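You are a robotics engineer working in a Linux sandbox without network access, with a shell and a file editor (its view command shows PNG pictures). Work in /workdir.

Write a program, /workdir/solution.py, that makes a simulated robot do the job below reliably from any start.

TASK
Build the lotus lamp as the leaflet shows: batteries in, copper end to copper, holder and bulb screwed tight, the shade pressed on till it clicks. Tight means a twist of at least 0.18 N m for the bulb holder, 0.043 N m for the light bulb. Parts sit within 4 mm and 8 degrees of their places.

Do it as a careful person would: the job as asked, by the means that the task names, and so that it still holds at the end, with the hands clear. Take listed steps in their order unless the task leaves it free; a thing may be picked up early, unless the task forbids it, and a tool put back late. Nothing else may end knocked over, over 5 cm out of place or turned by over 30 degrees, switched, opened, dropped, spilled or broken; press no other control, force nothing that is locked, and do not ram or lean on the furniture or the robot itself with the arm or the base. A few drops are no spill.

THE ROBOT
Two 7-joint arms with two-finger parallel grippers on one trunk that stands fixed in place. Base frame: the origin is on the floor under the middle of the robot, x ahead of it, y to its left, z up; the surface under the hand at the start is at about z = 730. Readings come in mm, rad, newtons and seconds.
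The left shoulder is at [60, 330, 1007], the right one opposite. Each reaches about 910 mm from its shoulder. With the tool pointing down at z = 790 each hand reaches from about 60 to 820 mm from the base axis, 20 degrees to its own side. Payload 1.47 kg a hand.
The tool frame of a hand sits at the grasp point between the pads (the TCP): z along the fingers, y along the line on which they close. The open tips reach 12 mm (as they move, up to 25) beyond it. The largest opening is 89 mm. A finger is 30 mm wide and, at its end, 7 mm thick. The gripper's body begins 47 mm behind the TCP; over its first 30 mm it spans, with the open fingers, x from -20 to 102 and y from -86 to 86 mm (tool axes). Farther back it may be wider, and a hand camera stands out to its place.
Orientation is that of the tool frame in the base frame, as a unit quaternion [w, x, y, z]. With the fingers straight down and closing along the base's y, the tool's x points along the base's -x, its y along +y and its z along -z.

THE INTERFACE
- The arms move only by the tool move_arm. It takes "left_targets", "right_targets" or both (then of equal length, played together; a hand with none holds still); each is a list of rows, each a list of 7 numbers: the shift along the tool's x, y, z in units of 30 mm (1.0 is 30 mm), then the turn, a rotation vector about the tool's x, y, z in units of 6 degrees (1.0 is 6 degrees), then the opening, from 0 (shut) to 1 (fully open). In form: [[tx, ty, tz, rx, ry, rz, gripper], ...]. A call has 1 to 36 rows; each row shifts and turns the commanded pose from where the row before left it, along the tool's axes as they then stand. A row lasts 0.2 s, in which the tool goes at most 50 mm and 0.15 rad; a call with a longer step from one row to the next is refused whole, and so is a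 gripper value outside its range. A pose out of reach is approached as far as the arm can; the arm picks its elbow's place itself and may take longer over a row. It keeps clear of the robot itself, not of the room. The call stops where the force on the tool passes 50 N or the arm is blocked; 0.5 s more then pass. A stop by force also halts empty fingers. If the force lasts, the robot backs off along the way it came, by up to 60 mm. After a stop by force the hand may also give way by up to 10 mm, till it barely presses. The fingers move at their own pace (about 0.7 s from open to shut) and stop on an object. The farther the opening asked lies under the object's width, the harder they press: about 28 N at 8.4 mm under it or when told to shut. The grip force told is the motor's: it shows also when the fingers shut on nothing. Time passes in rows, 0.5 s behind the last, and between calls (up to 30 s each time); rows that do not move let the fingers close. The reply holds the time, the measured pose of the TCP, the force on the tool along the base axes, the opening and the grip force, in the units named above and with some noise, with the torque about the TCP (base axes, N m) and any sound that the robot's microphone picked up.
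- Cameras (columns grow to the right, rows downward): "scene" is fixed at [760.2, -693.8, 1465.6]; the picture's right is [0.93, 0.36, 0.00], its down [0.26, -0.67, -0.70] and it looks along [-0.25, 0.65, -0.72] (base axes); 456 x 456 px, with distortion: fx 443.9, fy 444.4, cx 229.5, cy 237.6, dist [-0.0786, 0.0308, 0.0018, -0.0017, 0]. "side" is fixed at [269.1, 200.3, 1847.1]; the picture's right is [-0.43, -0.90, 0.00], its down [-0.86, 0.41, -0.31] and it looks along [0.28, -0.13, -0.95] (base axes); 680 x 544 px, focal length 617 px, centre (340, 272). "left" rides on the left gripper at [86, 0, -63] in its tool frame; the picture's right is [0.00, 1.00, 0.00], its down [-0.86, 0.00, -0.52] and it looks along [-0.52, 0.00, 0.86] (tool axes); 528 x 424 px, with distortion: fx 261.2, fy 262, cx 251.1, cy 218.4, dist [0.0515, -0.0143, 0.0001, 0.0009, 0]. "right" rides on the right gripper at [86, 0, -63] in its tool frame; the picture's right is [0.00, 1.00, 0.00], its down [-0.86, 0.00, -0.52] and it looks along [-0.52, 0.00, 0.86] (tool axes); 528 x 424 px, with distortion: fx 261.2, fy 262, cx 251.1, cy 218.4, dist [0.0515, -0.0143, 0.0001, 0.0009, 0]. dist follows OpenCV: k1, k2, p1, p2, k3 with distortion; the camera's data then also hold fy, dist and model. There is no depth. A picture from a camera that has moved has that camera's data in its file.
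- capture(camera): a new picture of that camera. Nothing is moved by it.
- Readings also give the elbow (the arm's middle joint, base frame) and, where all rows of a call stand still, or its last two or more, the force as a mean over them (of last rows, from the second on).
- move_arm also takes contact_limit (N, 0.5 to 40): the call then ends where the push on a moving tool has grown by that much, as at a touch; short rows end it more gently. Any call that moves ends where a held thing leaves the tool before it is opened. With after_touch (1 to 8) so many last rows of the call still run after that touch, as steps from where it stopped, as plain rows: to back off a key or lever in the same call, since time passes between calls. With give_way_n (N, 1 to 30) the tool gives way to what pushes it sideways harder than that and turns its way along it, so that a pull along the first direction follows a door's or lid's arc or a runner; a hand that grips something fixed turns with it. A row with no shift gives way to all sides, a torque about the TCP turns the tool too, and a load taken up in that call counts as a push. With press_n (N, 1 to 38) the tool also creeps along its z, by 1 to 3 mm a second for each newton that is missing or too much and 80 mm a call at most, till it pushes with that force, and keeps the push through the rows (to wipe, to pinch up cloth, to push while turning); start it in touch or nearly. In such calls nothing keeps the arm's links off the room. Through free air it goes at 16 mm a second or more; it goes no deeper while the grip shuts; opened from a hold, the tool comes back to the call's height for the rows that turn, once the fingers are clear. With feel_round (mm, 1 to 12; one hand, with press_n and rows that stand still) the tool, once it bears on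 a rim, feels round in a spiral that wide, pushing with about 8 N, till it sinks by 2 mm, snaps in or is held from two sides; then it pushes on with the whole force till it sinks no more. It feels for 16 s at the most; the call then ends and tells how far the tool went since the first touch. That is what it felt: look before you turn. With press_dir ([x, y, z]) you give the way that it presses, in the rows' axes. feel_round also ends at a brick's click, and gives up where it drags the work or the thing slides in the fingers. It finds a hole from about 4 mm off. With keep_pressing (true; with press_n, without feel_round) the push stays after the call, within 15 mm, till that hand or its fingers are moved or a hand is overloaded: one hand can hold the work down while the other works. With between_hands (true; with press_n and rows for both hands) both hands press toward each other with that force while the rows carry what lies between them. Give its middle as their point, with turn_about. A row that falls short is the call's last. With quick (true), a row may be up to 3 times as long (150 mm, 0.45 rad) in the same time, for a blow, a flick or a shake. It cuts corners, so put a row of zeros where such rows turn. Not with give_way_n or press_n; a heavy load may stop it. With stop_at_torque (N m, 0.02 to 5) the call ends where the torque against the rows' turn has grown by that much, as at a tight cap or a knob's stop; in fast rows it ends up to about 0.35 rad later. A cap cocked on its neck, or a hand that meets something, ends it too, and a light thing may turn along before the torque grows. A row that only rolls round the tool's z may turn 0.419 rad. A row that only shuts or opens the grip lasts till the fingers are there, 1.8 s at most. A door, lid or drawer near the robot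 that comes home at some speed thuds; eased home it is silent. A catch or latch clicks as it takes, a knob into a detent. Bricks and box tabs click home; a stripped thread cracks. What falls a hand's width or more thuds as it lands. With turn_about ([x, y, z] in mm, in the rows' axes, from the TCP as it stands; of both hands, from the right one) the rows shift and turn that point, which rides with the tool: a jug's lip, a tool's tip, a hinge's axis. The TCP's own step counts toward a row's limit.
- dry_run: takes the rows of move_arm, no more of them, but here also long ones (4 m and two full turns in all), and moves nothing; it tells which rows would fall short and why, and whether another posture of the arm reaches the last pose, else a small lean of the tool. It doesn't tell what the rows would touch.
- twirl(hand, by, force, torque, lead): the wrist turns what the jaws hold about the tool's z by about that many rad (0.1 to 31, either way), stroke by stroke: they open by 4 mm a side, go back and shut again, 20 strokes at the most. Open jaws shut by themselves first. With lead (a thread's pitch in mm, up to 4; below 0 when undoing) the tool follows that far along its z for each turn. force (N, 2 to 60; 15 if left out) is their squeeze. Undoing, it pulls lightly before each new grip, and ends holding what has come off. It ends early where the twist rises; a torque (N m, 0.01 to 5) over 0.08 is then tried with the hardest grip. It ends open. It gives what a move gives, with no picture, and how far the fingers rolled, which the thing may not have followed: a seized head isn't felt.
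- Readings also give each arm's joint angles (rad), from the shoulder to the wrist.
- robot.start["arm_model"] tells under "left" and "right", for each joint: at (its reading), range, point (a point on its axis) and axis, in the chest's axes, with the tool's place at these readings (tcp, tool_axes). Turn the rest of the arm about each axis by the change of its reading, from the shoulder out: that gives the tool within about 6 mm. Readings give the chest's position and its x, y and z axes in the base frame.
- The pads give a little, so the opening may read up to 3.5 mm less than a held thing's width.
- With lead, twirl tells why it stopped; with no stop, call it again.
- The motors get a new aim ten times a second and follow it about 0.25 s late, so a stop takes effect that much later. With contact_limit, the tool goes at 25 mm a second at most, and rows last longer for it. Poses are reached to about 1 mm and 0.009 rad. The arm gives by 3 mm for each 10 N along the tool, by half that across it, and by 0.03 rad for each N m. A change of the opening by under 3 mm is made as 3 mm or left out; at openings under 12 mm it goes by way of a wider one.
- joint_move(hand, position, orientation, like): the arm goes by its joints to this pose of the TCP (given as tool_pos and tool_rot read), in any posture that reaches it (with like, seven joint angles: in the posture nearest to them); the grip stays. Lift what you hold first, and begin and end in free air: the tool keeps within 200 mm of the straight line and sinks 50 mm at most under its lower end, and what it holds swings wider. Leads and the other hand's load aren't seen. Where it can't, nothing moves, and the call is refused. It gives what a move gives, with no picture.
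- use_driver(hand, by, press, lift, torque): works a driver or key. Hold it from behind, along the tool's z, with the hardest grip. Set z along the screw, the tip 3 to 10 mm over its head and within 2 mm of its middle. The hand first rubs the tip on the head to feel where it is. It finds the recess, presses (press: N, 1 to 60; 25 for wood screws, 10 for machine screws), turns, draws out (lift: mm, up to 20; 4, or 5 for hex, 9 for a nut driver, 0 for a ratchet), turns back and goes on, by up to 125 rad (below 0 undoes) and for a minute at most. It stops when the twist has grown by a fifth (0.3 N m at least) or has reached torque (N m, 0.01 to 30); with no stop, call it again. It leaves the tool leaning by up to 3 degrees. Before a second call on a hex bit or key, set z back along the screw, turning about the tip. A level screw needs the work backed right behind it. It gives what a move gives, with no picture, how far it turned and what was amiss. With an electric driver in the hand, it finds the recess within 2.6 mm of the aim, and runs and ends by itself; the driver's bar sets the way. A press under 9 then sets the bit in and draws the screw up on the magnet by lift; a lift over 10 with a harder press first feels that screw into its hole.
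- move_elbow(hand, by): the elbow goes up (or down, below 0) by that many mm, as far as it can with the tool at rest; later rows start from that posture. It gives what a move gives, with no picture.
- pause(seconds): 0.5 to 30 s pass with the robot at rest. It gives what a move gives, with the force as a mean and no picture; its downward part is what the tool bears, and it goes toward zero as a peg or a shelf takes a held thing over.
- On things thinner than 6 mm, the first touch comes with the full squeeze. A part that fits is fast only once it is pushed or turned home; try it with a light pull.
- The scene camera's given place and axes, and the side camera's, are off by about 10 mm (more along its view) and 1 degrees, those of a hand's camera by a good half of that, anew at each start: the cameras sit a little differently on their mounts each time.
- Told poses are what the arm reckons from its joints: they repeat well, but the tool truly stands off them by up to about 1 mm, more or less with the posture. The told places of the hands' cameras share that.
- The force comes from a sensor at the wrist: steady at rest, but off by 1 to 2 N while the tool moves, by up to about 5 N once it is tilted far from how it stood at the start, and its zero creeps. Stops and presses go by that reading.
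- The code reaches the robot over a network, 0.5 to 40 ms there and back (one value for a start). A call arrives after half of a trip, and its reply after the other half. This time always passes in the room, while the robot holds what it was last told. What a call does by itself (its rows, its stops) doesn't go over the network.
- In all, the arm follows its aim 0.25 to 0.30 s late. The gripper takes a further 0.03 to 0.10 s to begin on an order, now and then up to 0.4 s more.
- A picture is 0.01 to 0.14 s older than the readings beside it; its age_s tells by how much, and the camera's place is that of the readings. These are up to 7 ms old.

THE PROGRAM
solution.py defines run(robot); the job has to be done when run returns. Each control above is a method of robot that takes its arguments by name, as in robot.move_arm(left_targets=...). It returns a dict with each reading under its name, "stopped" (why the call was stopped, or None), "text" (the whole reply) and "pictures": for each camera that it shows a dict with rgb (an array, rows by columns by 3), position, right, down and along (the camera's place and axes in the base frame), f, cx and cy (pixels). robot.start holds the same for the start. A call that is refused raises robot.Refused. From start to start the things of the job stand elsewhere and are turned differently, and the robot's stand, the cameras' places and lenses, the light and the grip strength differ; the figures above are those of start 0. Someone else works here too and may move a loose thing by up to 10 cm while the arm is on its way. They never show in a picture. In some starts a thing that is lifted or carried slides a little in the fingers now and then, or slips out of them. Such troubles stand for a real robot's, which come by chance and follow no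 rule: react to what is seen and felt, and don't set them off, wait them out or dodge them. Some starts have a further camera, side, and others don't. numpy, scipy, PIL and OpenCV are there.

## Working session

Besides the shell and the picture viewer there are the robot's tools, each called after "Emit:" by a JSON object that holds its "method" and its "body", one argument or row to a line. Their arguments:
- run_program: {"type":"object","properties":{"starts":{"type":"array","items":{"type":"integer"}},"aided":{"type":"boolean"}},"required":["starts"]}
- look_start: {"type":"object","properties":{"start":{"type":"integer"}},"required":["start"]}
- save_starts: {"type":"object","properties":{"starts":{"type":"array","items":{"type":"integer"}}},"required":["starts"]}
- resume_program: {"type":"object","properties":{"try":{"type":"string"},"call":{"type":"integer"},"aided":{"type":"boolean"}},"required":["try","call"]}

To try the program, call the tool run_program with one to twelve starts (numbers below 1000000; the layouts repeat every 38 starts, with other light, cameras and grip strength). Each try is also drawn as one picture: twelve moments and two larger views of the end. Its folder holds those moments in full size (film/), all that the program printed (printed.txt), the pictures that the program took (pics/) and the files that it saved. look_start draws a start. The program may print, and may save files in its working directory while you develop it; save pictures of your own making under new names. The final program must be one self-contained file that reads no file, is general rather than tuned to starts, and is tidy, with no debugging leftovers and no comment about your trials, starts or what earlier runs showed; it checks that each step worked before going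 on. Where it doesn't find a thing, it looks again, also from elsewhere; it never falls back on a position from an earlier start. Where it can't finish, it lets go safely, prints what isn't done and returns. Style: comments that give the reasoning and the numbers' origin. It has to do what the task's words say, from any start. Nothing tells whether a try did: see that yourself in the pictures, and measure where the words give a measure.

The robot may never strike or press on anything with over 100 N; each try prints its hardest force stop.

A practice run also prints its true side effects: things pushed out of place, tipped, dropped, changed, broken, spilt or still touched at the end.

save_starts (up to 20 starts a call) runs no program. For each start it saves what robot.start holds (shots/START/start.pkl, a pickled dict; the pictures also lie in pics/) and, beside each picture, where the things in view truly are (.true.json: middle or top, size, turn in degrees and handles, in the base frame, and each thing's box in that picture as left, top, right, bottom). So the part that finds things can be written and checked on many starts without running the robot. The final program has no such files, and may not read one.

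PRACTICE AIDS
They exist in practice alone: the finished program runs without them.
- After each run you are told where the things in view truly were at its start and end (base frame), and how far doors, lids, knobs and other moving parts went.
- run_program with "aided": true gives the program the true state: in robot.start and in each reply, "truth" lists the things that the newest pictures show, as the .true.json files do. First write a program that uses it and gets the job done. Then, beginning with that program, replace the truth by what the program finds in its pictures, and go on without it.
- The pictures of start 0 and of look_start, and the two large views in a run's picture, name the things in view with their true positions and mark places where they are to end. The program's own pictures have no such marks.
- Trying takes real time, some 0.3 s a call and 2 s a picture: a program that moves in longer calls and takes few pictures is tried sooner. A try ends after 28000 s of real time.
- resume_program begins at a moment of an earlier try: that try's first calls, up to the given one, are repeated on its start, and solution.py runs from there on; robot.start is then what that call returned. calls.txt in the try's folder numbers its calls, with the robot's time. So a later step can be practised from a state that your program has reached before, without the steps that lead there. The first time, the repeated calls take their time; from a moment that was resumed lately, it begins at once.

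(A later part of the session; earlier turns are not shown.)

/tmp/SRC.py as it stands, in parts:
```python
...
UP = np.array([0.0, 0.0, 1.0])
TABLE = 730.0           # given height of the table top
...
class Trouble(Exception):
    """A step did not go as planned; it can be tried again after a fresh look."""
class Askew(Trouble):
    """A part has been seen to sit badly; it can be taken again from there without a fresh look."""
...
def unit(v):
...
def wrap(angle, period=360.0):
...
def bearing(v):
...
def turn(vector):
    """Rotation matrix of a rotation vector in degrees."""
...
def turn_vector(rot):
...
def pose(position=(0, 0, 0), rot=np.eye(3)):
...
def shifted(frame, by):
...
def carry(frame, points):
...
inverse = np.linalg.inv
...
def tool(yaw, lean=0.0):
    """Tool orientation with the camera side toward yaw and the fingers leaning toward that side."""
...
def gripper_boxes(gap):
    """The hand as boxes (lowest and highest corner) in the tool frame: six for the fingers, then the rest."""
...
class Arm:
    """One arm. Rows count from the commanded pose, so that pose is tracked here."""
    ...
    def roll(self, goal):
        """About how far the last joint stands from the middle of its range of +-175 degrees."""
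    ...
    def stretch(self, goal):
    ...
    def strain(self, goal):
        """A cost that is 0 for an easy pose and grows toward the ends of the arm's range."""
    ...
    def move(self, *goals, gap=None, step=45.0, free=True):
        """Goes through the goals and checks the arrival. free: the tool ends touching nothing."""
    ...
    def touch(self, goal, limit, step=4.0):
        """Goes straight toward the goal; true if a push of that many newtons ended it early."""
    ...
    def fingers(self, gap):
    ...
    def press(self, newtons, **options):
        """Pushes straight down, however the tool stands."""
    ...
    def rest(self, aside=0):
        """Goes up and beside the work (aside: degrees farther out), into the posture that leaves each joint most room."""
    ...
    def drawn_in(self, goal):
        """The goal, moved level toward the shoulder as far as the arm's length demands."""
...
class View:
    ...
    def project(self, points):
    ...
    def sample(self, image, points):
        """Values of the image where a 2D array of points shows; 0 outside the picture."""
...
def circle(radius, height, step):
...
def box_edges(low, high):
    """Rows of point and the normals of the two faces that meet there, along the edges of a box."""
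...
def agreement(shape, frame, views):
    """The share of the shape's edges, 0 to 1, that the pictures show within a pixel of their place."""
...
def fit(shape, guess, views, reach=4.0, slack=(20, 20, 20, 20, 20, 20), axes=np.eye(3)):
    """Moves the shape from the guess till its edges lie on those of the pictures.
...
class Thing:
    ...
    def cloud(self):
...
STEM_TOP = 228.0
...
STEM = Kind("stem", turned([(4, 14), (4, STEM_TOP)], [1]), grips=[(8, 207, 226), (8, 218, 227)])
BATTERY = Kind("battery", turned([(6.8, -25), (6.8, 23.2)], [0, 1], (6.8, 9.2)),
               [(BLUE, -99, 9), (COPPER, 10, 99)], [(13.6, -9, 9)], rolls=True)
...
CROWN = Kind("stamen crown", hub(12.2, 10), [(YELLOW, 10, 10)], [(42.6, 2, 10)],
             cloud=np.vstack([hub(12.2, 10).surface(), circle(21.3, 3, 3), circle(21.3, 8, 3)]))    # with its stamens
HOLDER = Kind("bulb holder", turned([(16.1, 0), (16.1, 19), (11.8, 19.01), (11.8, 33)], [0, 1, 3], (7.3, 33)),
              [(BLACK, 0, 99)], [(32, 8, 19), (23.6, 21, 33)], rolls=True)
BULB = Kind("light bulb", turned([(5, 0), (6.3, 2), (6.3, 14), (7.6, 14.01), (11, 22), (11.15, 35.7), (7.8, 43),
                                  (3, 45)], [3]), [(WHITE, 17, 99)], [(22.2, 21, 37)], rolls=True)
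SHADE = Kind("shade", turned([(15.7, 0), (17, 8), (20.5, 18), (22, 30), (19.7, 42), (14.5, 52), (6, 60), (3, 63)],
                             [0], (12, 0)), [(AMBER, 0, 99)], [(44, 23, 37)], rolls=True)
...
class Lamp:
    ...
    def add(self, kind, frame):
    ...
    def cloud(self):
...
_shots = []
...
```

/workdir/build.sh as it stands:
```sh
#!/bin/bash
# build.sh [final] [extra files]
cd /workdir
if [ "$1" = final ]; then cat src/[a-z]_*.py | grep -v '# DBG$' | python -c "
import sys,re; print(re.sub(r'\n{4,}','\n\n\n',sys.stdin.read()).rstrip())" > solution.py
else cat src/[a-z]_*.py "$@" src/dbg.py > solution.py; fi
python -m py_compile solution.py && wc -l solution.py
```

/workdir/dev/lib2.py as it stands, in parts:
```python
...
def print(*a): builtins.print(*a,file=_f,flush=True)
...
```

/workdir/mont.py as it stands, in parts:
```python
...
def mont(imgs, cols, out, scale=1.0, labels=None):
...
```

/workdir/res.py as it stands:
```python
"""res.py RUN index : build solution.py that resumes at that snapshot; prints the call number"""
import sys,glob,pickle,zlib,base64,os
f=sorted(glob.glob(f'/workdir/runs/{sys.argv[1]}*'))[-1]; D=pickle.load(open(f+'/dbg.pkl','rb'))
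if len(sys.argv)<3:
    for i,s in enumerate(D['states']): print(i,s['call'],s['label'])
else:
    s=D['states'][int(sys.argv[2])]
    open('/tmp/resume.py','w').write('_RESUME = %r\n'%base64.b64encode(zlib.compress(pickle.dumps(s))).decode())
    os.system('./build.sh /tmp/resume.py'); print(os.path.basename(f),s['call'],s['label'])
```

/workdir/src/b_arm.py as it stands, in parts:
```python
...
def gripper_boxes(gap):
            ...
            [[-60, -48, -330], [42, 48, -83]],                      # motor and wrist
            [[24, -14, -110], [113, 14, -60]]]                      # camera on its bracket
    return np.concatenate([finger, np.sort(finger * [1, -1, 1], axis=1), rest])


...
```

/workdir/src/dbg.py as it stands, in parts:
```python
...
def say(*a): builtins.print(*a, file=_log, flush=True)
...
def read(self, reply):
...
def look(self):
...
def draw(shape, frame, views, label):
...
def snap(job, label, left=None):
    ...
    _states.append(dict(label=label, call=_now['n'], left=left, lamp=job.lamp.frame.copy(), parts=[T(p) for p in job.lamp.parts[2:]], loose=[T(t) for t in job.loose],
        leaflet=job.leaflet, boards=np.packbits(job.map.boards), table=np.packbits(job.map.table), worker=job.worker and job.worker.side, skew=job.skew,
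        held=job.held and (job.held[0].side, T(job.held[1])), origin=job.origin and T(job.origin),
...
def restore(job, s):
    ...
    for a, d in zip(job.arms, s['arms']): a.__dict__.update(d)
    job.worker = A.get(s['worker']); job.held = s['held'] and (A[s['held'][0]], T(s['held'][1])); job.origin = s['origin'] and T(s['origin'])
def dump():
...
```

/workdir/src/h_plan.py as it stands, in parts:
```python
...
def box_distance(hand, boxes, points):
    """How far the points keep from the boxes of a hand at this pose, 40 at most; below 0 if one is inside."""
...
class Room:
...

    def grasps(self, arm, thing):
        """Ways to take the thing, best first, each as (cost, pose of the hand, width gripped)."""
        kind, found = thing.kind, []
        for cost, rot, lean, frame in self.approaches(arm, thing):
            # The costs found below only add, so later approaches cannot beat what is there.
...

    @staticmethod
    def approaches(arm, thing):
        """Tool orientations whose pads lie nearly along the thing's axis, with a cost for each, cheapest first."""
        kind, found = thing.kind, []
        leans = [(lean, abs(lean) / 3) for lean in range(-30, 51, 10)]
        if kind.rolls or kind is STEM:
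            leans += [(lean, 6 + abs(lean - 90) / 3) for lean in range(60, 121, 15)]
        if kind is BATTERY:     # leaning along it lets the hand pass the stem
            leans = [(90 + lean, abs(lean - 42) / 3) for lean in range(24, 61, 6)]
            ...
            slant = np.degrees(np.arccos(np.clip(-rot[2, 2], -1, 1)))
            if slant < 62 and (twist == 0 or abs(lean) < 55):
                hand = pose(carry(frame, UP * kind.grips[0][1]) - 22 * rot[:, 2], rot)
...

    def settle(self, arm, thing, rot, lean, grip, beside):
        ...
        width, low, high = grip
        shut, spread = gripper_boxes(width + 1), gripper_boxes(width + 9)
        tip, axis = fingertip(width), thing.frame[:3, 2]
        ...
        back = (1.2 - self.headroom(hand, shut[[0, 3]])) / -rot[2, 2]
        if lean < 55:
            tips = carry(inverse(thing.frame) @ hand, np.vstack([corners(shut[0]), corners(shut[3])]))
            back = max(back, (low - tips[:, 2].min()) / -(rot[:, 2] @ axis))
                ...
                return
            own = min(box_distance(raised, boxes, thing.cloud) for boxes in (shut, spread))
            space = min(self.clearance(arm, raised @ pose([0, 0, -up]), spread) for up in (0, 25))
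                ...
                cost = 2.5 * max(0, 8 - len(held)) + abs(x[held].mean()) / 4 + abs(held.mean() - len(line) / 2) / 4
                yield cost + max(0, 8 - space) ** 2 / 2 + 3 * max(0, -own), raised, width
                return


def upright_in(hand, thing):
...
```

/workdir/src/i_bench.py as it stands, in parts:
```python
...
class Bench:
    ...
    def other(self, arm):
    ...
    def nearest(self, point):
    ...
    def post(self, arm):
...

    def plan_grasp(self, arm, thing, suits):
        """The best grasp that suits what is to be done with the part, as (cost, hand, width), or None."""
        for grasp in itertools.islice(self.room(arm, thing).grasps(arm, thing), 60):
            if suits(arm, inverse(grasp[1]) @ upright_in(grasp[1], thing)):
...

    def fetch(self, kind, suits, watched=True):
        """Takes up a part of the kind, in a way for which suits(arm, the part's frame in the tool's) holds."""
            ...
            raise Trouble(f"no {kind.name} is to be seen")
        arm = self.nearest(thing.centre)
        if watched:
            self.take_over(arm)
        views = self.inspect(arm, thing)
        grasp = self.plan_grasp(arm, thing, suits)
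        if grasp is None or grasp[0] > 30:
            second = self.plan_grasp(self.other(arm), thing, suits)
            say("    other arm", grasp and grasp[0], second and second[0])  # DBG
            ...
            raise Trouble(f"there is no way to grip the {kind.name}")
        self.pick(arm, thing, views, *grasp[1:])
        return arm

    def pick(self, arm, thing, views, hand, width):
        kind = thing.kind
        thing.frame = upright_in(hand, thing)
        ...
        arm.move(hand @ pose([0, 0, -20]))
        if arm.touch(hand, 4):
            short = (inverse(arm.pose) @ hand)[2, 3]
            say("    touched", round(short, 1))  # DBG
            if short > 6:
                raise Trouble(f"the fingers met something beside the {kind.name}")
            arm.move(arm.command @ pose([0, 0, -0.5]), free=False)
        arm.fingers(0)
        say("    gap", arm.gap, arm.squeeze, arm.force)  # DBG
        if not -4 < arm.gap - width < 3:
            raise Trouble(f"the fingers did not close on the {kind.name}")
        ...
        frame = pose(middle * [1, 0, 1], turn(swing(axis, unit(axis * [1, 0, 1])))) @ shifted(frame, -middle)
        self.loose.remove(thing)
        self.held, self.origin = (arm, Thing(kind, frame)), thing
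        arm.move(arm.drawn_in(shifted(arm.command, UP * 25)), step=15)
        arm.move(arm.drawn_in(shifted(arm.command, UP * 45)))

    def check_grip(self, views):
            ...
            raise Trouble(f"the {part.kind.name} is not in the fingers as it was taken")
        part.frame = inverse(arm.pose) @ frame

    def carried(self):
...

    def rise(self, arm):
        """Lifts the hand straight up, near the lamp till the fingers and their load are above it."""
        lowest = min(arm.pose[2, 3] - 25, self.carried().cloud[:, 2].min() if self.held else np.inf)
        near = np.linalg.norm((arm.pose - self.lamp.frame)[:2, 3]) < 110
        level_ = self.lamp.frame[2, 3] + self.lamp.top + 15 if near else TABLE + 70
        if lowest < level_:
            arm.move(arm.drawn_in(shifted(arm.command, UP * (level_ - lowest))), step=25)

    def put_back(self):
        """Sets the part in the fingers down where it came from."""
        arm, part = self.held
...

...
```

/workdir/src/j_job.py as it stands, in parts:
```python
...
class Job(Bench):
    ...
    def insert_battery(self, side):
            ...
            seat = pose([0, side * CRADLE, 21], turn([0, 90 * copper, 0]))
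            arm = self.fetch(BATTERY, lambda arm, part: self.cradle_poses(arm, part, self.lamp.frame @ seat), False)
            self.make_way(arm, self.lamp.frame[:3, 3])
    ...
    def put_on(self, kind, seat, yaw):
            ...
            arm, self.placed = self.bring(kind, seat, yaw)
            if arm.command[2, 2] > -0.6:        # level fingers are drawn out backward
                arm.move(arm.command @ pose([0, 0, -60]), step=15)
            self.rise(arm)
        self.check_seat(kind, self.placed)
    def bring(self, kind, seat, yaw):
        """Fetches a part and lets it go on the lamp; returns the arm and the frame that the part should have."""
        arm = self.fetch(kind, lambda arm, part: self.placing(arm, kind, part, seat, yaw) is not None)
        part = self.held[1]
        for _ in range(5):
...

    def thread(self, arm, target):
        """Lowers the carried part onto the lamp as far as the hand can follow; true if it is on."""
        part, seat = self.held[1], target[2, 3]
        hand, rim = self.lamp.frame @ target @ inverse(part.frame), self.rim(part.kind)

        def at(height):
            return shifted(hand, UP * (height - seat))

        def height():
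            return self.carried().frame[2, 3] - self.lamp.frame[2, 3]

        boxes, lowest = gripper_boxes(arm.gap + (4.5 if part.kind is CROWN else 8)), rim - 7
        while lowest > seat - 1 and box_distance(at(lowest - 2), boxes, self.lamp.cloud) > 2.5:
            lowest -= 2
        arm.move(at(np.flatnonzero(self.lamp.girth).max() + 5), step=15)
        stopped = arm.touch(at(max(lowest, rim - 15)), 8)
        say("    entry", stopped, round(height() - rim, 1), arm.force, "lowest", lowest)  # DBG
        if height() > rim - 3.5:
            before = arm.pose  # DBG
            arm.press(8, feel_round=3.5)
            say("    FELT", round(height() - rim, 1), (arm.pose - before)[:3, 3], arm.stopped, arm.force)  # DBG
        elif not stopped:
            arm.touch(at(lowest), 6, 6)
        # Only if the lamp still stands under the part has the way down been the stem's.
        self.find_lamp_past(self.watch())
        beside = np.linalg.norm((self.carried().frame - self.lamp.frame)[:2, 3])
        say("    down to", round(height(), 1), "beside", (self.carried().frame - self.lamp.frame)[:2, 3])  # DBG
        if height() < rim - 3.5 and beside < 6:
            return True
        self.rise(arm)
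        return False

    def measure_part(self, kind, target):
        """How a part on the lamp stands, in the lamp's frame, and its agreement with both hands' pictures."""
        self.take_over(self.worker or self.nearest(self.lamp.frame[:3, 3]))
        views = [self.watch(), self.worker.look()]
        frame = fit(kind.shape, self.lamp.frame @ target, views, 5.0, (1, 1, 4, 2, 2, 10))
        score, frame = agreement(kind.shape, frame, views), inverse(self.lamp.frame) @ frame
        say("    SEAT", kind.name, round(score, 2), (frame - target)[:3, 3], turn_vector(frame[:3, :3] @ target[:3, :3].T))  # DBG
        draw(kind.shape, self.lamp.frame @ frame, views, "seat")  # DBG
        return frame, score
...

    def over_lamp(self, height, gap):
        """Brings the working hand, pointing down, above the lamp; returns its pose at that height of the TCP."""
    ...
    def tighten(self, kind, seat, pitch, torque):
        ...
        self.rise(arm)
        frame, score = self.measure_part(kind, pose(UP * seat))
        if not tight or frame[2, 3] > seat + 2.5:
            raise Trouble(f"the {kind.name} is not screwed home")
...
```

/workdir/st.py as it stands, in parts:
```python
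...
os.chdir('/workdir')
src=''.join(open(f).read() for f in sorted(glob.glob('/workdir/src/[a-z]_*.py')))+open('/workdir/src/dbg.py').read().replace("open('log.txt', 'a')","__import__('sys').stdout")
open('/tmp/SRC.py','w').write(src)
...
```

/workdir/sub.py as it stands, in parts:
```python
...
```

```bash
cd /workdir && python - <<'EOF'
from sub import sub
f='src/h_plan.py'
sub(f,'''    def grasps(self, arm, thing):
        """Ways to take the thing, best first, each as (cost, pose of the hand, width gripped)."""
        kind, found = thing.kind, []
        for cost, rot, lean, frame in self.approaches(arm, thing):''','''    def grasps(self, arm, thing, fall=0):
        """Ways to take the thing, best first, each as (cost, pose of the hand, width gripped).

        fall is the cost of a grasp with which the hand cannot follow the part down the stem.
        """
        kind, found = thing.kind, []
        for cost, rot, lean, frame in self.approaches(arm, thing, fall):''')
sub(f,'''    def approaches(arm, thing):''','''    def approaches(arm, thing, fall):''')
sub(f,'''        leans = [(lean, abs(lean) / 3) for lean in range(-30, 51, 10)]
        if kind.rolls or kind is STEM:
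            leans += [(lean, 6 + abs(lean - 90) / 3) for lean in range(60, 121, 15)]
''','''        # The stem passes behind the hand from a lean of -35 degrees on, and in front of the camera from 60 on.
        leans = [(lean, abs(lean) / 3 + fall) for lean in range(-30, 51, 10)] + [(-36, 12), (-42, 14), (60, 16)]
        if kind.rolls or kind is STEM:
            leans += [(lean, 6 + abs(lean - 90) / 3) for lean in range(75, 121, 15)]
''')
sub(f,"if slant < 62 and (twist == 0 or abs(lean) < 55):","if slant < 66 and (twist == 0 or lean < 55):")
sub(f,"        if lean < 55:\n            tips","        if lean < 70:\n            tips")
sub(f,"shut, spread = gripper_boxes(width + 1), gripper_boxes(width + 9)","shut, narrow, spread = (gripper_boxes(width + more) for more in (1, 4, 9))")
sub(f,"for boxes in (shut, spread))","for boxes in (shut, narrow))")
sub(f,"+ 3 * max(0, -own), raised","+ 8 * max(0, -own), raised")

f='src/i_bench.py'
sub(f,'''    def plan_grasp(self, arm, thing, suits):''','''    def plan_grasp(self, arm, thing, suits, fall=0):''')
sub(f,".grasps(arm, thing), 60)",".grasps(arm, thing, fall), 80)")
sub(f,"def fetch(self, kind, suits, watched=True):","def fetch(self, kind, suits, fall=0):")
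sub(f,'''        arm = self.nearest(thing.centre)
''','''        arm, watched = self.nearest(thing.centre), kind is not BATTERY
''')
sub(f,'''        grasp = self.plan_grasp(arm, thing, suits)
        if grasp is None or grasp[0] > 30:
            second = self.plan_grasp(self.other(arm), thing, suits)''','''        grasp = self.plan_grasp(arm, thing, suits, fall)
        if grasp is None or grasp[0] > 30:
            second = self.plan_grasp(self.other(arm), thing, suits, fall)''')
sub(f,'''                grasp = self.plan_grasp(arm, thing, suits)
''','''                grasp = self.plan_grasp(arm, thing, suits, fall)
''')
sub(f,'''        self.pick(arm, thing, views, *grasp[1:])
        return arm

    def pick(self, arm, thing, views, hand, width):
''','''        say("    cost", round(grasp[0], 1))  # DBG
        self.grip(arm, thing, views, *grasp[1:])
        self.loose.remove(thing)
        arm.move(arm.drawn_in(shifted(arm.command, UP * 25)), step=15)
        arm.move(arm.drawn_in(shifted(arm.command, UP * 45)))
        return arm

    def grip(self, arm, thing, views, hand, width):
''')
sub(f,'''        if arm.touch(hand, 4):
            short = (inverse(arm.pose) @ hand)[2, 3]
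            say("    touched", round(short, 1))  # DBG
            if short > 6:
                raise Trouble(f"the fingers met something beside the {kind.name}")
            arm.move(arm.command @ pose([0, 0, -0.5]), free=False)
''','''        if arm.touch(hand, 4):
            say("    touched", round((inverse(arm.pose) @ hand)[2, 3], 1))  # DBG
            # Between petals the fingers go deeper once they have been narrowed.
            arm.fingers(width + 3.5)
            arm.touch(hand, 4, 1.5)
            say("    then", round((inverse(arm.pose) @ hand)[2, 3], 1), arm.force)  # DBG
            if (inverse(arm.pose) @ hand)[2, 3] > 5:
                raise Trouble(f"the fingers met something beside the {kind.name}")
''')
sub(f,'''        self.loose.remove(thing)
        self.held, self.origin = (arm, Thing(kind, frame)), thing
        arm.move(arm.drawn_in(shifted(arm.command, UP * 25)), step=15)
        arm.move(arm.drawn_in(shifted(arm.command, UP * 45)))
''','''        self.held, self.origin = (arm, Thing(kind, frame)), thing
''')
sub(f,'''        part.frame = inverse(arm.pose) @ frame
''','''        # How it was taken is known better than the pictures tell it, so only a clear slide counts.
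        if part.kind is BATTERY or np.linalg.norm(carry(frame, part.kind.shape.middle) - self.carried().centre) > 2.5 \\
                or np.linalg.norm(turn_vector(frame[:3, :3] @ guess[:3, :3].T)) > 2.5:
            part.frame = inverse(arm.pose) @ frame
''')
s=open(f).read()
a=s.index('    def rise('); b=s.index('    def put_back(')
s=s[:a]+'''    def rise(self, arm):
        """Lifts the hand clear; near the lamp straight up, till the fingers and their load are above it."""
        lowest = min(arm.pose[2, 3] - 25, self.carried().cloud[:, 2].min() if self.held else np.inf)
        near = np.linalg.norm((arm.pose - self.lamp.frame)[:2, 3]) < 110
        lift = (self.lamp.frame[2, 3] + self.lamp.top + 12 if near else TABLE + 70) - lowest
        if lift > 0:
            goal = shifted(arm.command, UP * lift)
            arm.move(goal if near and arm.stretch(goal) < 640 else arm.drawn_in(goal), step=25)

'''+s[b:]
open(f,'w').write(s)

f='src/j_job.py'
sub(f,"self.cradle_poses(arm, part, self.lamp.frame @ seat), False)","self.cradle_poses(arm, part, self.lamp.frame @ seat))")
sub(f,'''            if arm.command[2, 2] > -0.6:        # level fingers are drawn out backward
                arm.move(arm.command @ pose([0, 0, -60]), step=15)
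''','')
sub(f,'''        arm = self.fetch(kind, lambda arm, part: self.placing(arm, kind, part, seat, yaw) is not None)
''','''        # An upright hand meets the stem's top with the part at 170. What slides on from there may turn as it lands.
        fall = max(0, 170 - seat) / (2.5 if kind.period else 4)
        arm = self.fetch(kind, lambda arm, part: self.placing(arm, kind, part, seat, yaw) is not None, fall)
''')
s=open(f).read()
a=s.index('    def thread('); b=s.index('    def over_lamp(')
s=s[:a]+'''    def thread(self, arm, target):
        """Lowers the carried part onto the lamp as far as the hand can follow; true if it is on."""
        part, seat = self.held[1], target[2, 3]
        hand, rim = self.lamp.frame @ target @ inverse(part.frame), self.rim(part.kind)

        def height():
            return self.carried().frame[2, 3] - self.lamp.frame[2, 3]

        boxes, lowest = gripper_boxes(arm.gap + (4.5 if part.kind is CROWN else 8)), rim - 7
        while lowest > seat - 1 and box_distance(shifted(hand, UP * (lowest - 2 - seat)), boxes, self.lamp.cloud) > 2:
            lowest -= 2
        arm.move(shifted(hand, UP * (np.flatnonzero(self.lamp.girth).max() + 5 - seat)), step=15)
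        free = arm.force
        for goal in (max(lowest, rim - 12), lowest, lowest):
            if height() < goal + 1.5:
                continue
            stopped = arm.touch(shifted(arm.command, UP * (goal - height())), 7, 5)
            say("    going to", goal, stopped, round(height(), 1), arm.force - free)  # DBG
            if stopped and height() > seat + 2.5 + 6 * (part.kind in (HOLDER, BULB, SHADE)):
                before = arm.pose  # DBG
                arm.press(8, feel_round=3.5)
                say("    FELT", round(height(), 1), (arm.pose - before)[:3, 3], arm.stopped[25:80], arm.force - free)  # DBG
            if height() > rim - 3.5:
                break
            # Hand and lamp together give about 0.3 mm for each newton sideways; that much is taken off.
            arm.command = shifted(arm.command, 0.3 * (arm.force - free) * [1, 1, 0])
        # Only if the lamp still stands under the part has the way down been the stem's.
        self.find_lamp_past(self.watch())
        beside = np.linalg.norm((self.carried().frame - self.lamp.frame)[:2, 3])
        say("    down to", round(height(), 1), "beside", (self.carried().frame - self.lamp.frame)[:2, 3])  # DBG
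        if height() < rim - 3.5 and beside < 6:
            return True
        self.rise(arm)
        return False

    def measure_part(self, kind, target):
        """How a part on the lamp stands, in the lamp's frame, its agreement with both hands' pictures, and these."""
        self.take_over(self.worker or self.nearest(self.lamp.frame[:3, 3]))
        views = [self.watch(), self.worker.look()]
        score, frame = 0.0, self.lamp.frame @ target
        guesses = [frame @ pose(rot=turn(UP * by)) for by in np.arange(0, kind.period or 1, 12)]
        guesses += [shifted(frame, UP * by) for by in np.arange(8, STEM_TOP - target[2, 3], 8)]
        for guess in guesses:
            guess = fit(kind.shape, guess, views, 5.0, (1, 1, 4, 2, 2, 10))
            agreed = agreement(kind.shape, guess, views)
            if agreed > score + 0.08:
                score, frame = agreed, guess
            if score > (0.6 if kind.period else 0.45):
                break
        draw(kind.shape, frame, views, "seat")  # DBG
        frame = inverse(self.lamp.frame) @ frame
        say("    SEAT", kind.name, round(score, 2), (frame - target)[:3, 3], turn_vector(frame[:3, :3] @ target[:3, :3].T))  # DBG
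        return frame, score, views

    def check_seat(self, kind, target):
        """Accepts the part within half of the 4 mm and 8 degrees allowed; else it is set right."""
        loose = 5.5 * (kind in (HOLDER, BULB, SHADE))       # these stand higher till they are screwed or pressed
        for tries_left in (2, 1, 0):
            frame, score, views = self.measure_part(kind, shifted(target, UP * loose))
            if score < 0.35:
                self.placed = None
                raise Trouble(f"the {kind.name} is not on the lamp")
            high = frame[2, 3] - target[2, 3] - loose
            turned_by = wrap(bearing(frame[:3, 0]) - bearing(target[:3, 0]), kind.period) if kind.period else 0
            if high < 2.5 + loose / 2 and abs(turned_by) < (4 if tries_left else 7):
                self.placed = None
                return self.lamp.add(kind, target @ pose(rot=turn(UP * turned_by)))
            if tries_left:
                self.set_right(Thing(kind, self.lamp.frame @ frame), views, high, turned_by)
        raise Trouble(f"the {kind.name} does not sit as it should")

    def set_right(self, thing, views, high, turned_by):
        """Takes a part where it sits on the stem, turns it back and lowers it."""
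        arm, axis = self.worker, pose(self.lamp.frame[:3, 3])
        change = shifted(axis, -UP * high) @ pose(rot=turn(-UP * turned_by)) @ inverse(axis)
        grasp = self.plan_grasp(arm, thing, lambda arm, part: arm.strain(change @ thing.frame @ inverse(part)) < 20)
        if grasp is None:
            self.take_over(self.other(arm))
            raise Askew(f"the {arm.side} hand cannot grip the {thing.kind.name} on the lamp")
        self.grip(arm, thing, views, *grasp[1:])
        end = change @ arm.command
        arm.move(shifted(end, UP * (high + 1)), step=3, free=False)
        arm.touch(end, 7)
        self.let_go(arm)
        self.rise(arm)

'''+s[b:]
open(f,'w').write(s)
sub(f,"        frame, score = self.measure_part(kind, pose(UP * seat))\n","        frame = self.measure_part(kind, pose(UP * seat))[0]\n")
sub('src/dbg.py',"worker=job.worker and job.worker.side,","worker=job.worker and job.worker.side, placed=job.placed,")
sub('src/dbg.py',"    job.worker = A.get","    job.placed = s.get('placed')\n    job.worker = A.get")
EOF
./build.sh; python res.py 031; cat > t23.py <<'EOF'
from st import *
import time
D=load(sys.argv[1])
for i,s in enumerate(D['states']):
    if s['left'] is None or 'battery' in s['label'] or 'ing the' in s['label']: continue
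    j=job_of(D,i); name,step,kind,seat,yaw=j.steps()[-s['left']]
    th=next(t for t in j.loose if t.kind is kind); arm=j.nearest(th.centre); o=j.other(arm); o.pose=j.post(o)
    fall = max(0, 170 - seat) / (2.5 if kind.period else 4); t0=time.time()
    g=j.plan_grasp(arm,th,lambda arm, part: j.placing(arm, kind, part, seat, yaw) is not None,fall)
    if g is None: print(name,'NONE'); continue
    part=inverse(g[1])@upright_in(g[1],th); h=j.lamp.frame@j.placing(arm,kind,part,seat,yaw)@inverse(part)
    print(name,arm.side,'cost %.1f'%g[0],'lean %.0f'%np.degrees(np.arctan2(part[0,2],-part[2,2])),'hub in tool',part[:3,3],'roll %.0f'%arm.roll(g[1]),'at lamp roll %.0f strain %.1f'%(arm.roll(h),arm.strain(h)),'clear %.1f'%box_distance(h,gripper_boxes(30),j.lamp.cloud),'%.1fs'%(time.time()-t0))
EOF
python t23.py 031
```

```text
1871 solution.py
0 55 the first battery
1 97 the second battery
2 141 the foot cover at 14 mm
3 177 the stem sleeve at 54 mm
4 204 the leaf pair at 70 mm
5 231 the stem sleeve at 82 mm
6 258 the leaf pair at 98 mm
7 285 the stem sleeve at 110 mm
8 313 the calyx at 126 mm
9 349 the large petal tier at 140 mm
10 376 the spacer at 156 mm
11 403 the medium petal tier at 165 mm
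12 431 the spacer at 181 mm
13 458 the small petal tier at 190 mm
14 471 TROUBLE the fingers did not close on the small petal tier
15 513 the small petal tier at 190 mm
16 535 TROUBLE the fingers did not close on the small petal tier
17 577 the small petal tier at 190 mm
18 599 TROUBLE the fingers did not close on the small petal tier
the foot cover at 14 mm right cost 20.3 lean -36 hub in tool [29.4   0.   48.15] roll 52 at lamp roll 85 strain 0.0 clear 0.8 0.5s
the stem sleeve at 54 mm right cost 20.2 lean -36 hub in tool [15.    0.   28.69] roll -47 at lamp roll 85 strain 0.0 clear 1.5 0.6s
the leaf pair at 70 mm right cost 40.4 lean -36 hub in tool [14.11 -0.   29.61] roll 87 at lamp roll 145 strain 15.3 clear 2.2 0.3s
the stem sleeve at 82 mm right cost 19.5 lean -36 hub in tool [15.   -0.   28.54] roll -6 at lamp roll 85 strain 0.0 clear 1.4 0.7s
the leaf pair at 98 mm right cost 35.2 lean -0 hub in tool [ 0.   0.  27.9] roll 1 at lamp roll -34 strain 0.0 clear -19.1 0.3s
the stem sleeve at 110 mm right cost 17.0 lean 0 hub in tool [ 0.  -0.  31.6] roll -30 at lamp roll 46 strain 0.0 clear -18.2 0.7s
the calyx at 126 mm left cost 22.9 lean 0 hub in tool [ 0.    0.   31.77] roll -3 at lamp roll -25 strain 0.0 clear -19.3 1.1s
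the large petal tier at 140 mm left cost 17.3 lean 0 hub in tool [ 0.  -0.  33.9] roll 3 at lamp roll -83 strain 0.0 clear -11.7 1.1s
the spacer at 156 mm left cost 6.9 lean 0 hub in tool [ 0.    0.   26.88] roll 12 at lamp roll -53 strain 0.0 clear -9.7 1.0s
the medium petal tier at 165 mm left cost 7.2 lean -0 hub in tool [-0.   0.  34.4] roll -1 at lamp roll -53 strain 0.0 clear 6.8 1.1s
the spacer at 181 mm left cost 3.1 lean 0 hub in tool [ 0.    0.   26.46] roll -5 at lamp roll -53 strain 0.0 clear 3.7 0.8s
the small petal tier at 190 mm left cost 12.7 lean -0 hub in tool [ 0.   0.  35.4] roll -4 at lamp roll -43 strain 0.0 clear 10.8 3.0s
the small petal tier at 190 mm left cost 12.7 lean 0 hub in tool [ 0.   0.  35.4] roll -4 at lamp roll -43 strain 0.0 clear 10.8 3.0s
the small petal tier at 190 mm left cost 12.8 lean -0 hub in tool [ 0.   0.  35.4] roll -6 at lamp roll -42 strain 0.0 clear 10.8 3.1s
```

```bash
cd /workdir && cat > t24.py <<'EOF'
from st import *
D=load('031'); ims=[]
for n in range(36,130):
    s=D['shots'][n]
    # watcher shots followed by worker shots at nearly same time
    if n+1<len(D['shots']) and D['shots'][n+1]['side']!=s['side'] and abs(s['pose'][2,3]-1060)<3:
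        w=D['shots'][n+1]; v=view_of(D,n); rel=inverse(w['pose'])[:3,:3]@unit(v.eye-w['pose'][:3,3])
        if abs(rel[1])>0.5:
            im=cv2.resize(v.rgb[...,::-1],None,fx=1.5,fy=1.5)
            for b in gripper_boxes(w['gap'])[6:]:
                for q in v.project(carry(w['pose'],box_edges(*b)[::2,0])): cv2.circle(im,tuple(int(a*1.5) for a in q),1,(0,0,255),-1)
            ims.append(im); print(n,rel)
mont(ims[:4],2,'v.png')
EOF
python t24.py
```

```text
38 [-0.06 -0.71 -0.71]
74 [ 0.23 -0.94 -0.25]
77 [ 0.23 -0.94 -0.24]
89 [-0.16  0.64 -0.75]
```

View /workdir/v.png

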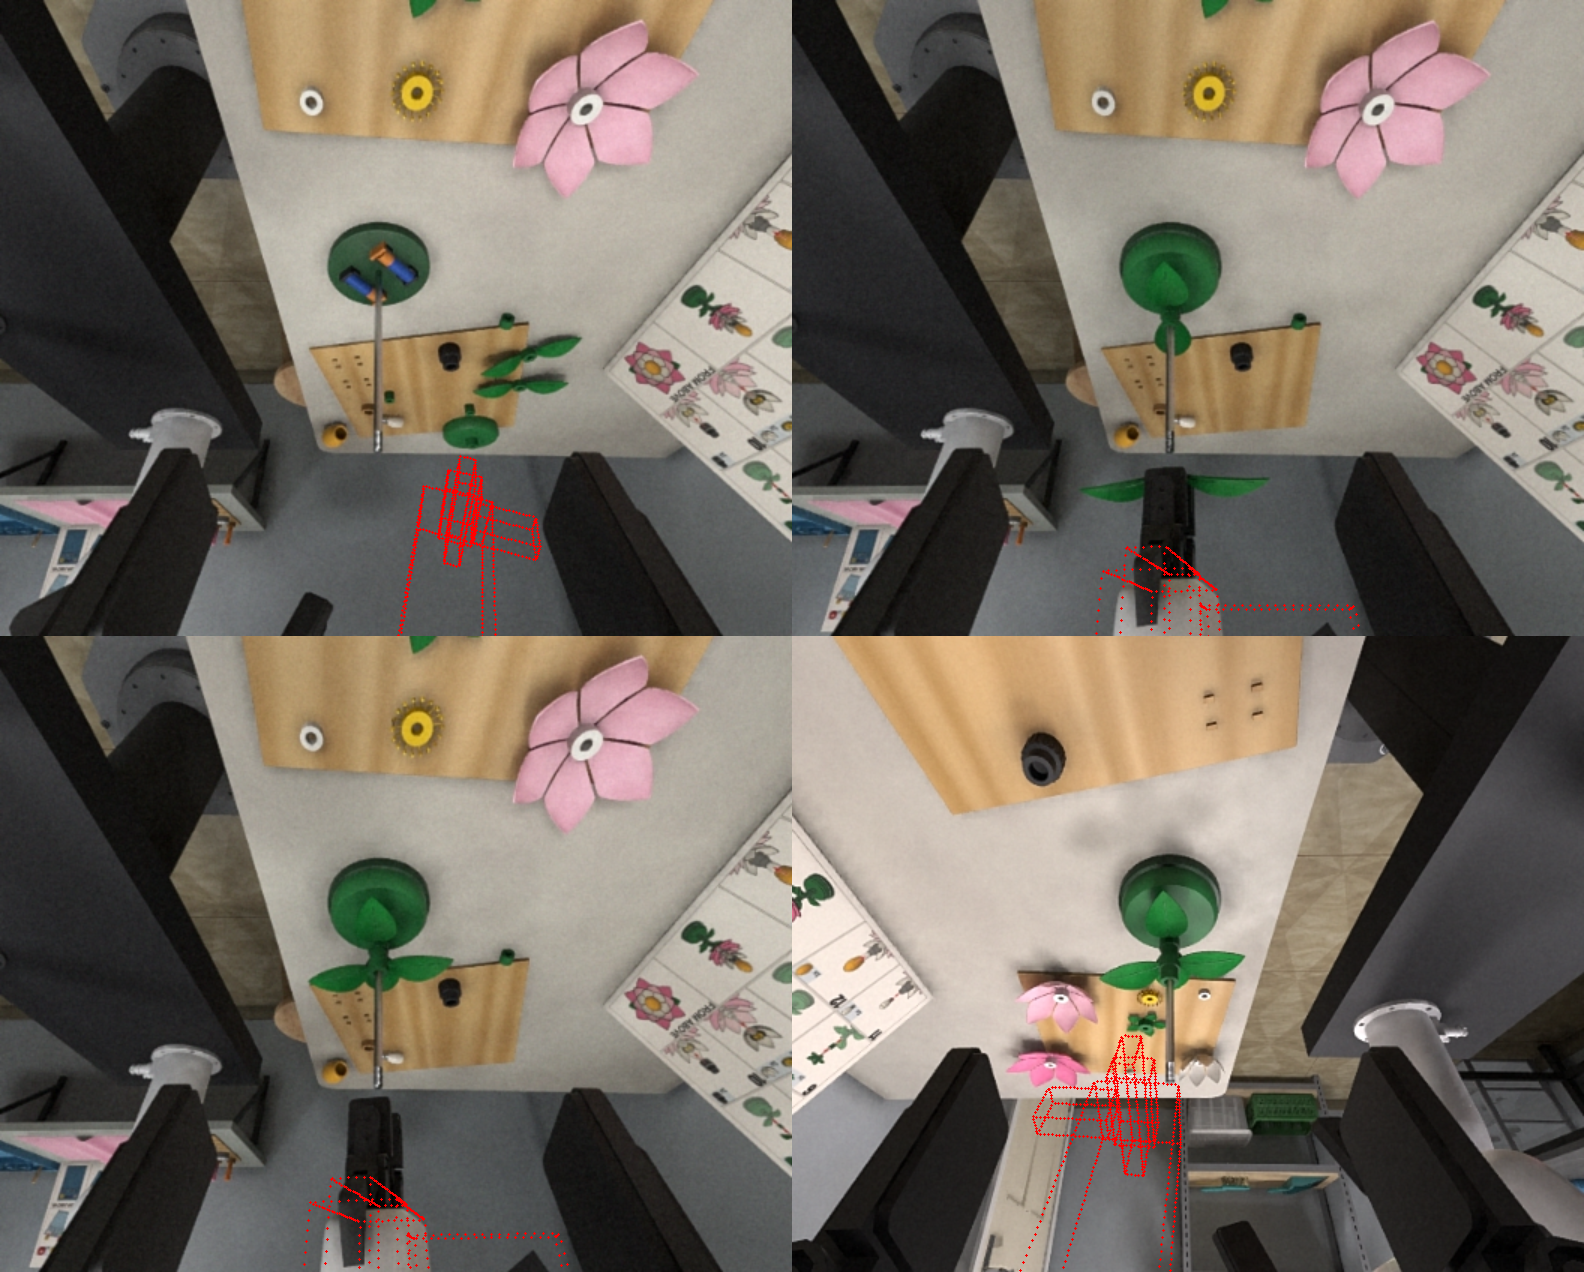

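```bash
cd /workdir && cat > /tmp/exp.py <<'EOF'
def run(robot):
    L, R = Arm(robot, 'left'), Arm(robot, 'right')
    L.rest(); R.rest()
    R.move(pose([450, -170, 930], tool(0)), gap=22)
    L.move(pose([450, 150, 1060], tool(-90, 100)))
    for yaw in (0, 45, 90, 180 - 25, -45, -90):
        R.move(pose([450, -170, 930], tool(yaw)))
        L.look(); _shots[-1]['other'] = R.pose
    L.rest(); R.rest()
EOF
./build.sh /tmp/exp.py
```

```text
1880 solution.py
```

Emit:
{"method": "run_program", "body": {
  "starts": [0]
}}

```text
start 0: the program ran to its end; ended at 42 s after 22 calls; force stops 0; side effects: none; picture: runs/032_start0/film.png
truly, at the start (base frame, mm): lamp foot middle [555.0, 79.0, 844.0], turned 114.0 degrees; battery middle [384.0, -119.0, 743.0], turned -78.0 degrees; battery middle [397.0, -182.0, 743.0], turned -78.0 degrees; foot cover middle [619.0, -357.0, 756.0], turned 93.0 degrees; stem sleeve middle [601.0, -263.0, 744.0], turned 143.0 degrees; leaf pair middle [657.0, -90.0, 743.0], turned 23.0 degrees; stem sleeve middle [452.0, -219.0, 744.0], turned -13.0 degrees; leaf pair middle [667.0, -179.0, 743.0], turned -168.0 degrees; stem sleeve middle [606.0, -17.0, 738.0], turned -177.0 degrees; calyx middle [466.0, 348.0, 743.0], turned 173.0 degrees; large petal tier middle [658.0, 482.0, 752.0], turned -62.0 degrees; spacer middle [508.0, 541.0, 740.0], turned 50.0 degrees; medium petal tier middle [593.0, 257.0, 757.0], turned 151.0 degrees; spacer middle [377.0, 260.0, 740.0], turned -16.0 degrees; small petal tier middle [368.0, 474.0, 758.0], turned -39.0 degrees; stamen crown middle [460.0, 267.0, 741.0], turned -97.0 degrees
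truly, at the end (base frame, mm): lamp foot middle [555.0, 79.0, 844.0], turned 114.0 degrees; battery middle [384.0, -119.0, 743.0], turned -78.0 degrees; battery middle [397.0, -182.0, 743.0], turned -78.0 degrees; foot cover middle [619.0, -357.0, 756.0], turned 93.0 degrees; stem sleeve middle [601.0, -263.0, 744.0], turned 143.0 degrees; leaf pair middle [657.0, -90.0, 743.0], turned 23.0 degrees; stem sleeve middle [452.0, -219.0, 744.0], turned -13.0 degrees; leaf pair middle [667.0, -179.0, 743.0], turned -168.0 degrees; stem sleeve middle [606.0, -17.0, 738.0], turned -177.0 degrees; calyx middle [466.0, 348.0, 743.0], turned 173.0 degrees; large petal tier middle [658.0, 482.0, 752.0], turned -62.0 degrees; spacer middle [508.0, 541.0, 740.0], turned 50.0 degrees; medium petal tier middle [593.0, 257.0, 757.0], turned 151.0 degrees; spacer middle [377.0, 260.0, 740.0], turned -16.0 degrees; small petal tier middle [368.0, 474.0, 758.0], turned -39.0 degrees; stamen crown middle [460.0, 267.0, 741.0], turned -97.0 degrees
```

```bash
cd /workdir && cat > t24.py <<'EOF'
from st import *
D=load('032'); ims=[]
mount=np.array([-1.2,-7.4,4.6,-.15,0,-.3])
for n,s in enumerate(D['shots']):
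    s['mount']=mount; v=view_of(D,n); H=s['other']
    # resample the plane through the tool axis that faces the camera
    side=unit(np.cross(UP,v.eye-H[:3,3])); a,b=np.meshgrid(np.arange(-130,130,.5),np.arange(270,-40,-.5))
    P=H[:3,3]+a[...,None]*side+b[...,None]*UP
    im=(255*(v.sample(v.rgb[...,::-1].copy(),P)/255.)**.7).astype(np.uint8)
    for x in range(-120,121,20): cv2.line(im,(2*(x+130),0),(2*(x+130),8),(0,255,255)); cv2.putText(im,str(x),(2*(x+130)-10,20),0,.33,(0,255,255))
    for z in range(-20,261,20): cv2.line(im,(0,2*(270-z)),(8,2*(270-z)),(0,255,255)); cv2.putText(im,str(z),(10,2*(270-z)+4),0,.33,(0,255,255))
    k=0 if abs(H[:3,0]@side)>.7 else 1; sg=np.sign(H[:3,k]@side)
    if max(abs(H[:3,0]@side),abs(H[:3,1]@side))>.95:
      for bx in gripper_boxes(22): cv2.rectangle(im,(int(2*(sg*bx[0,k]+130)),int(2*(270+bx[0,2]))),(int(2*(sg*bx[1,k]+130)),int(2*(270+bx[1,2]))),(0,0,255))
    ims.append(im)
mont(ims,3,'v.png')
EOF
python t24.py
```

```text
(no output)
```

View /workdir/v.png

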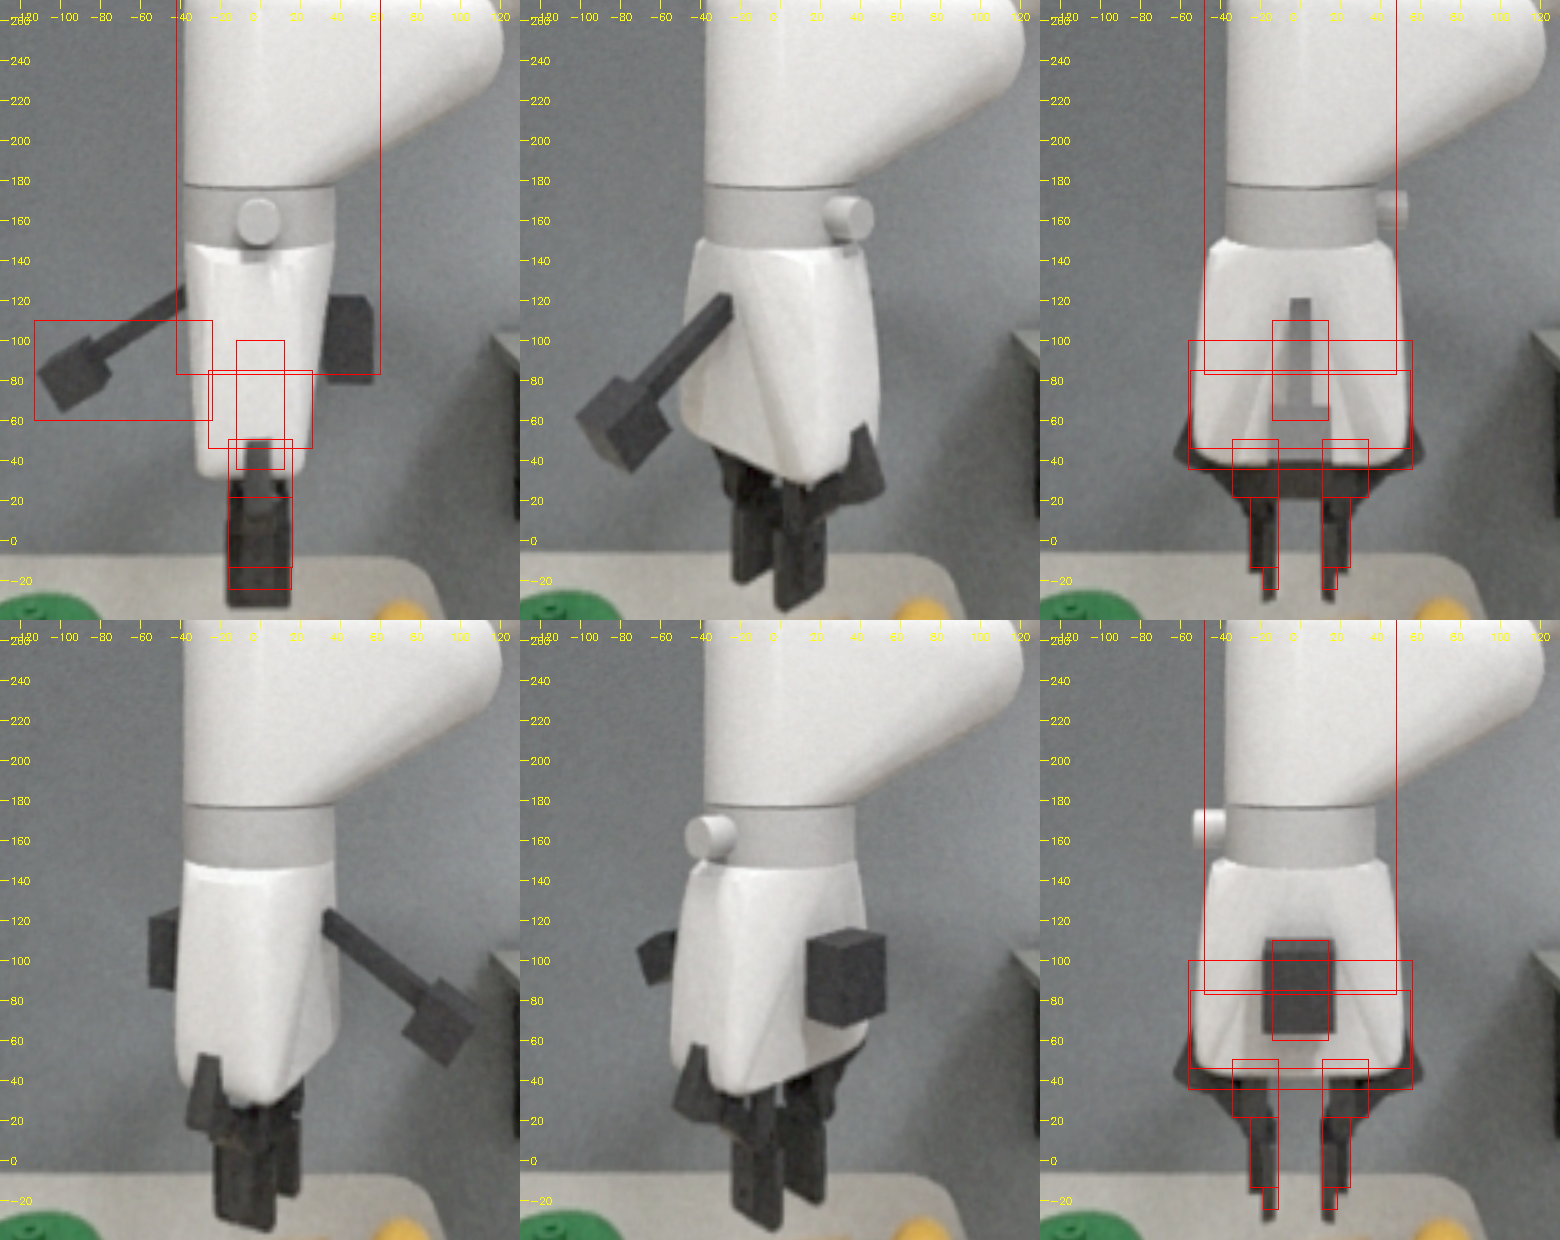

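```bash
cd /workdir && python - <<'EOF'
from sub import sub
sub('src/b_arm.py','''            [[24, -14, -110], [113, 14, -60]]]                      # camera on its bracket''','''            [[24, -15, -130], [116, 15, -75]],                      # camera on its bracket
            [[76, -15, -75], [104, 15, -62]]]                       # the camera's front''')
sub('src/h_plan.py',"[(-36, 12), (-42, 14), (60, 16)]","[(-40, 12), (-45, 14), (60, 16)]")
sub('src/h_plan.py',"from a lean of -35 degrees on","from a lean of -40 degrees on")
sub('src/j_job.py',"boxes, self.lamp.cloud) > 2:\n","boxes, self.lamp.cloud) > 0:\n")
EOF
./build.sh;  python t23.py 031 | head -9; python res.py 031 2
```

```text
1872 solution.py
the foot cover at 14 mm right cost 21.1 lean -40 hub in tool [31.21  0.   46.94] roll 62 at lamp roll 85 strain 0.0 clear 7.4 0.5s
the stem sleeve at 54 mm right cost 20.9 lean -40 hub in tool [15.46  0.   28.49] roll -57 at lamp roll 85 strain 0.0 clear 3.3 0.6s
the leaf pair at 70 mm right cost 39.9 lean -40 hub in tool [14.5   0.   29.66] roll 87 at lamp roll 145 strain 16.6 clear 6.2 0.3s
the stem sleeve at 82 mm right cost 20.5 lean -40 hub in tool [15.46 -0.   30.11] roll -26 at lamp roll 85 strain 0.0 clear 4.6 0.8s
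the leaf pair at 98 mm right cost 35.2 lean -0 hub in tool [ 0.   0.  27.9] roll 1 at lamp roll -34 strain 0.0 clear -19.1 0.3s
the stem sleeve at 110 mm right cost 17.0 lean 0 hub in tool [ 0.  -0.  31.6] roll -30 at lamp roll 46 strain 0.0 clear -18.2 0.7s
the calyx at 126 mm left cost 22.9 lean 0 hub in tool [ 0.    0.   31.77] roll -3 at lamp roll -25 strain 0.0 clear -19.3 1.0s
the large petal tier at 140 mm left cost 17.3 lean 0 hub in tool [ 0.  -0.  33.9] roll 3 at lamp roll -83 strain 0.0 clear -11.7 1.1s
the spacer at 156 mm left cost 6.9 lean 0 hub in tool [ 0.    0.   26.88] roll 12 at lamp roll -53 strain 0.0 clear -9.7 1.0s
1873 solution.py
031_start0 141 the foot cover at 14 mm
```

Emit:
{"method": "resume_program", "body": {
  "try": "031_start0",
  "call": 141
}}

```text
start 0: the program ran to its end; ended at 1282 s after 657 calls; force stops 0; side effects: none; picture: runs/033_start0/film.png
truly, at the start (base frame, mm): lamp foot middle [555.0, 79.0, 844.0], turned 114.0 degrees; battery middle [384.0, -119.0, 743.0], turned -78.0 degrees; battery middle [397.0, -182.0, 743.0], turned -78.0 degrees; foot cover middle [619.0, -357.0, 756.0], turned 93.0 degrees; stem sleeve middle [601.0, -263.0, 744.0], turned 143.0 degrees; leaf pair middle [657.0, -90.0, 743.0], turned 23.0 degrees; stem sleeve middle [452.0, -219.0, 744.0], turned -13.0 degrees; leaf pair middle [667.0, -179.0, 743.0], turned -168.0 degrees; stem sleeve middle [606.0, -17.0, 738.0], turned -177.0 degrees; calyx middle [466.0, 348.0, 743.0], turned 173.0 degrees; large petal tier middle [658.0, 482.0, 752.0], turned -62.0 degrees; spacer middle [508.0, 541.0, 740.0], turned 50.0 degrees; medium petal tier middle [593.0, 257.0, 757.0], turned 151.0 degrees; spacer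 middle [377.0, 260.0, 740.0], turned -16.0 degrees; small petal tier middle [368.0, 474.0, 758.0], turned -39.0 degrees; stamen crown middle [460.0, 267.0, 741.0], turned -97.0 degrees
truly, at the end (base frame, mm): lamp foot middle [430.0, 75.0, 844.0], turned 40.0 degrees; battery middle [410.0, 59.0, 751.0], turned -140.0 degrees; battery middle [450.0, 91.0, 751.0], turned 40.0 degrees; foot cover middle [430.0, 75.0, 764.0], turned 163.0 degrees; stem sleeve middle [431.0, 75.0, 792.0], turned -36.0 degrees; leaf pair middle [431.0, 75.0, 835.0], turned 9.0 degrees; stem sleeve middle [431.0, 75.0, 820.0], turned 100.0 degrees; leaf pair middle [431.0, 75.0, 807.0], turned -81.0 degrees; stem sleeve middle [430.0, 75.0, 848.0], turned 134.0 degrees; calyx middle [429.0, 78.0, 863.0], turned 111.0 degrees; large petal tier middle [430.0, 74.0, 885.0], turned 161.0 degrees; spacer middle [430.0, 75.0, 915.0], turned -66.0 degrees; medium petal tier middle [430.0, 75.0, 915.0], turned 71.0 degrees; spacer middle [430.0, 75.0, 890.0], turned -97.0 degrees; small petal tier middle [430.0, 75.0, 942.0], turned -136.0 degrees; stamen crown middle [430.0, 75.0, 941.0], turned 144.0 degrees
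At the bulb holder at 216 mm: the right hand cannot get there.
At pressing the shade home: the right hand did not arrive (stopped in row 4 (right hand): the held thing left the tool; the commanded pose is now the measured one).
At pressing the shade home: the shade has not clicked.
```

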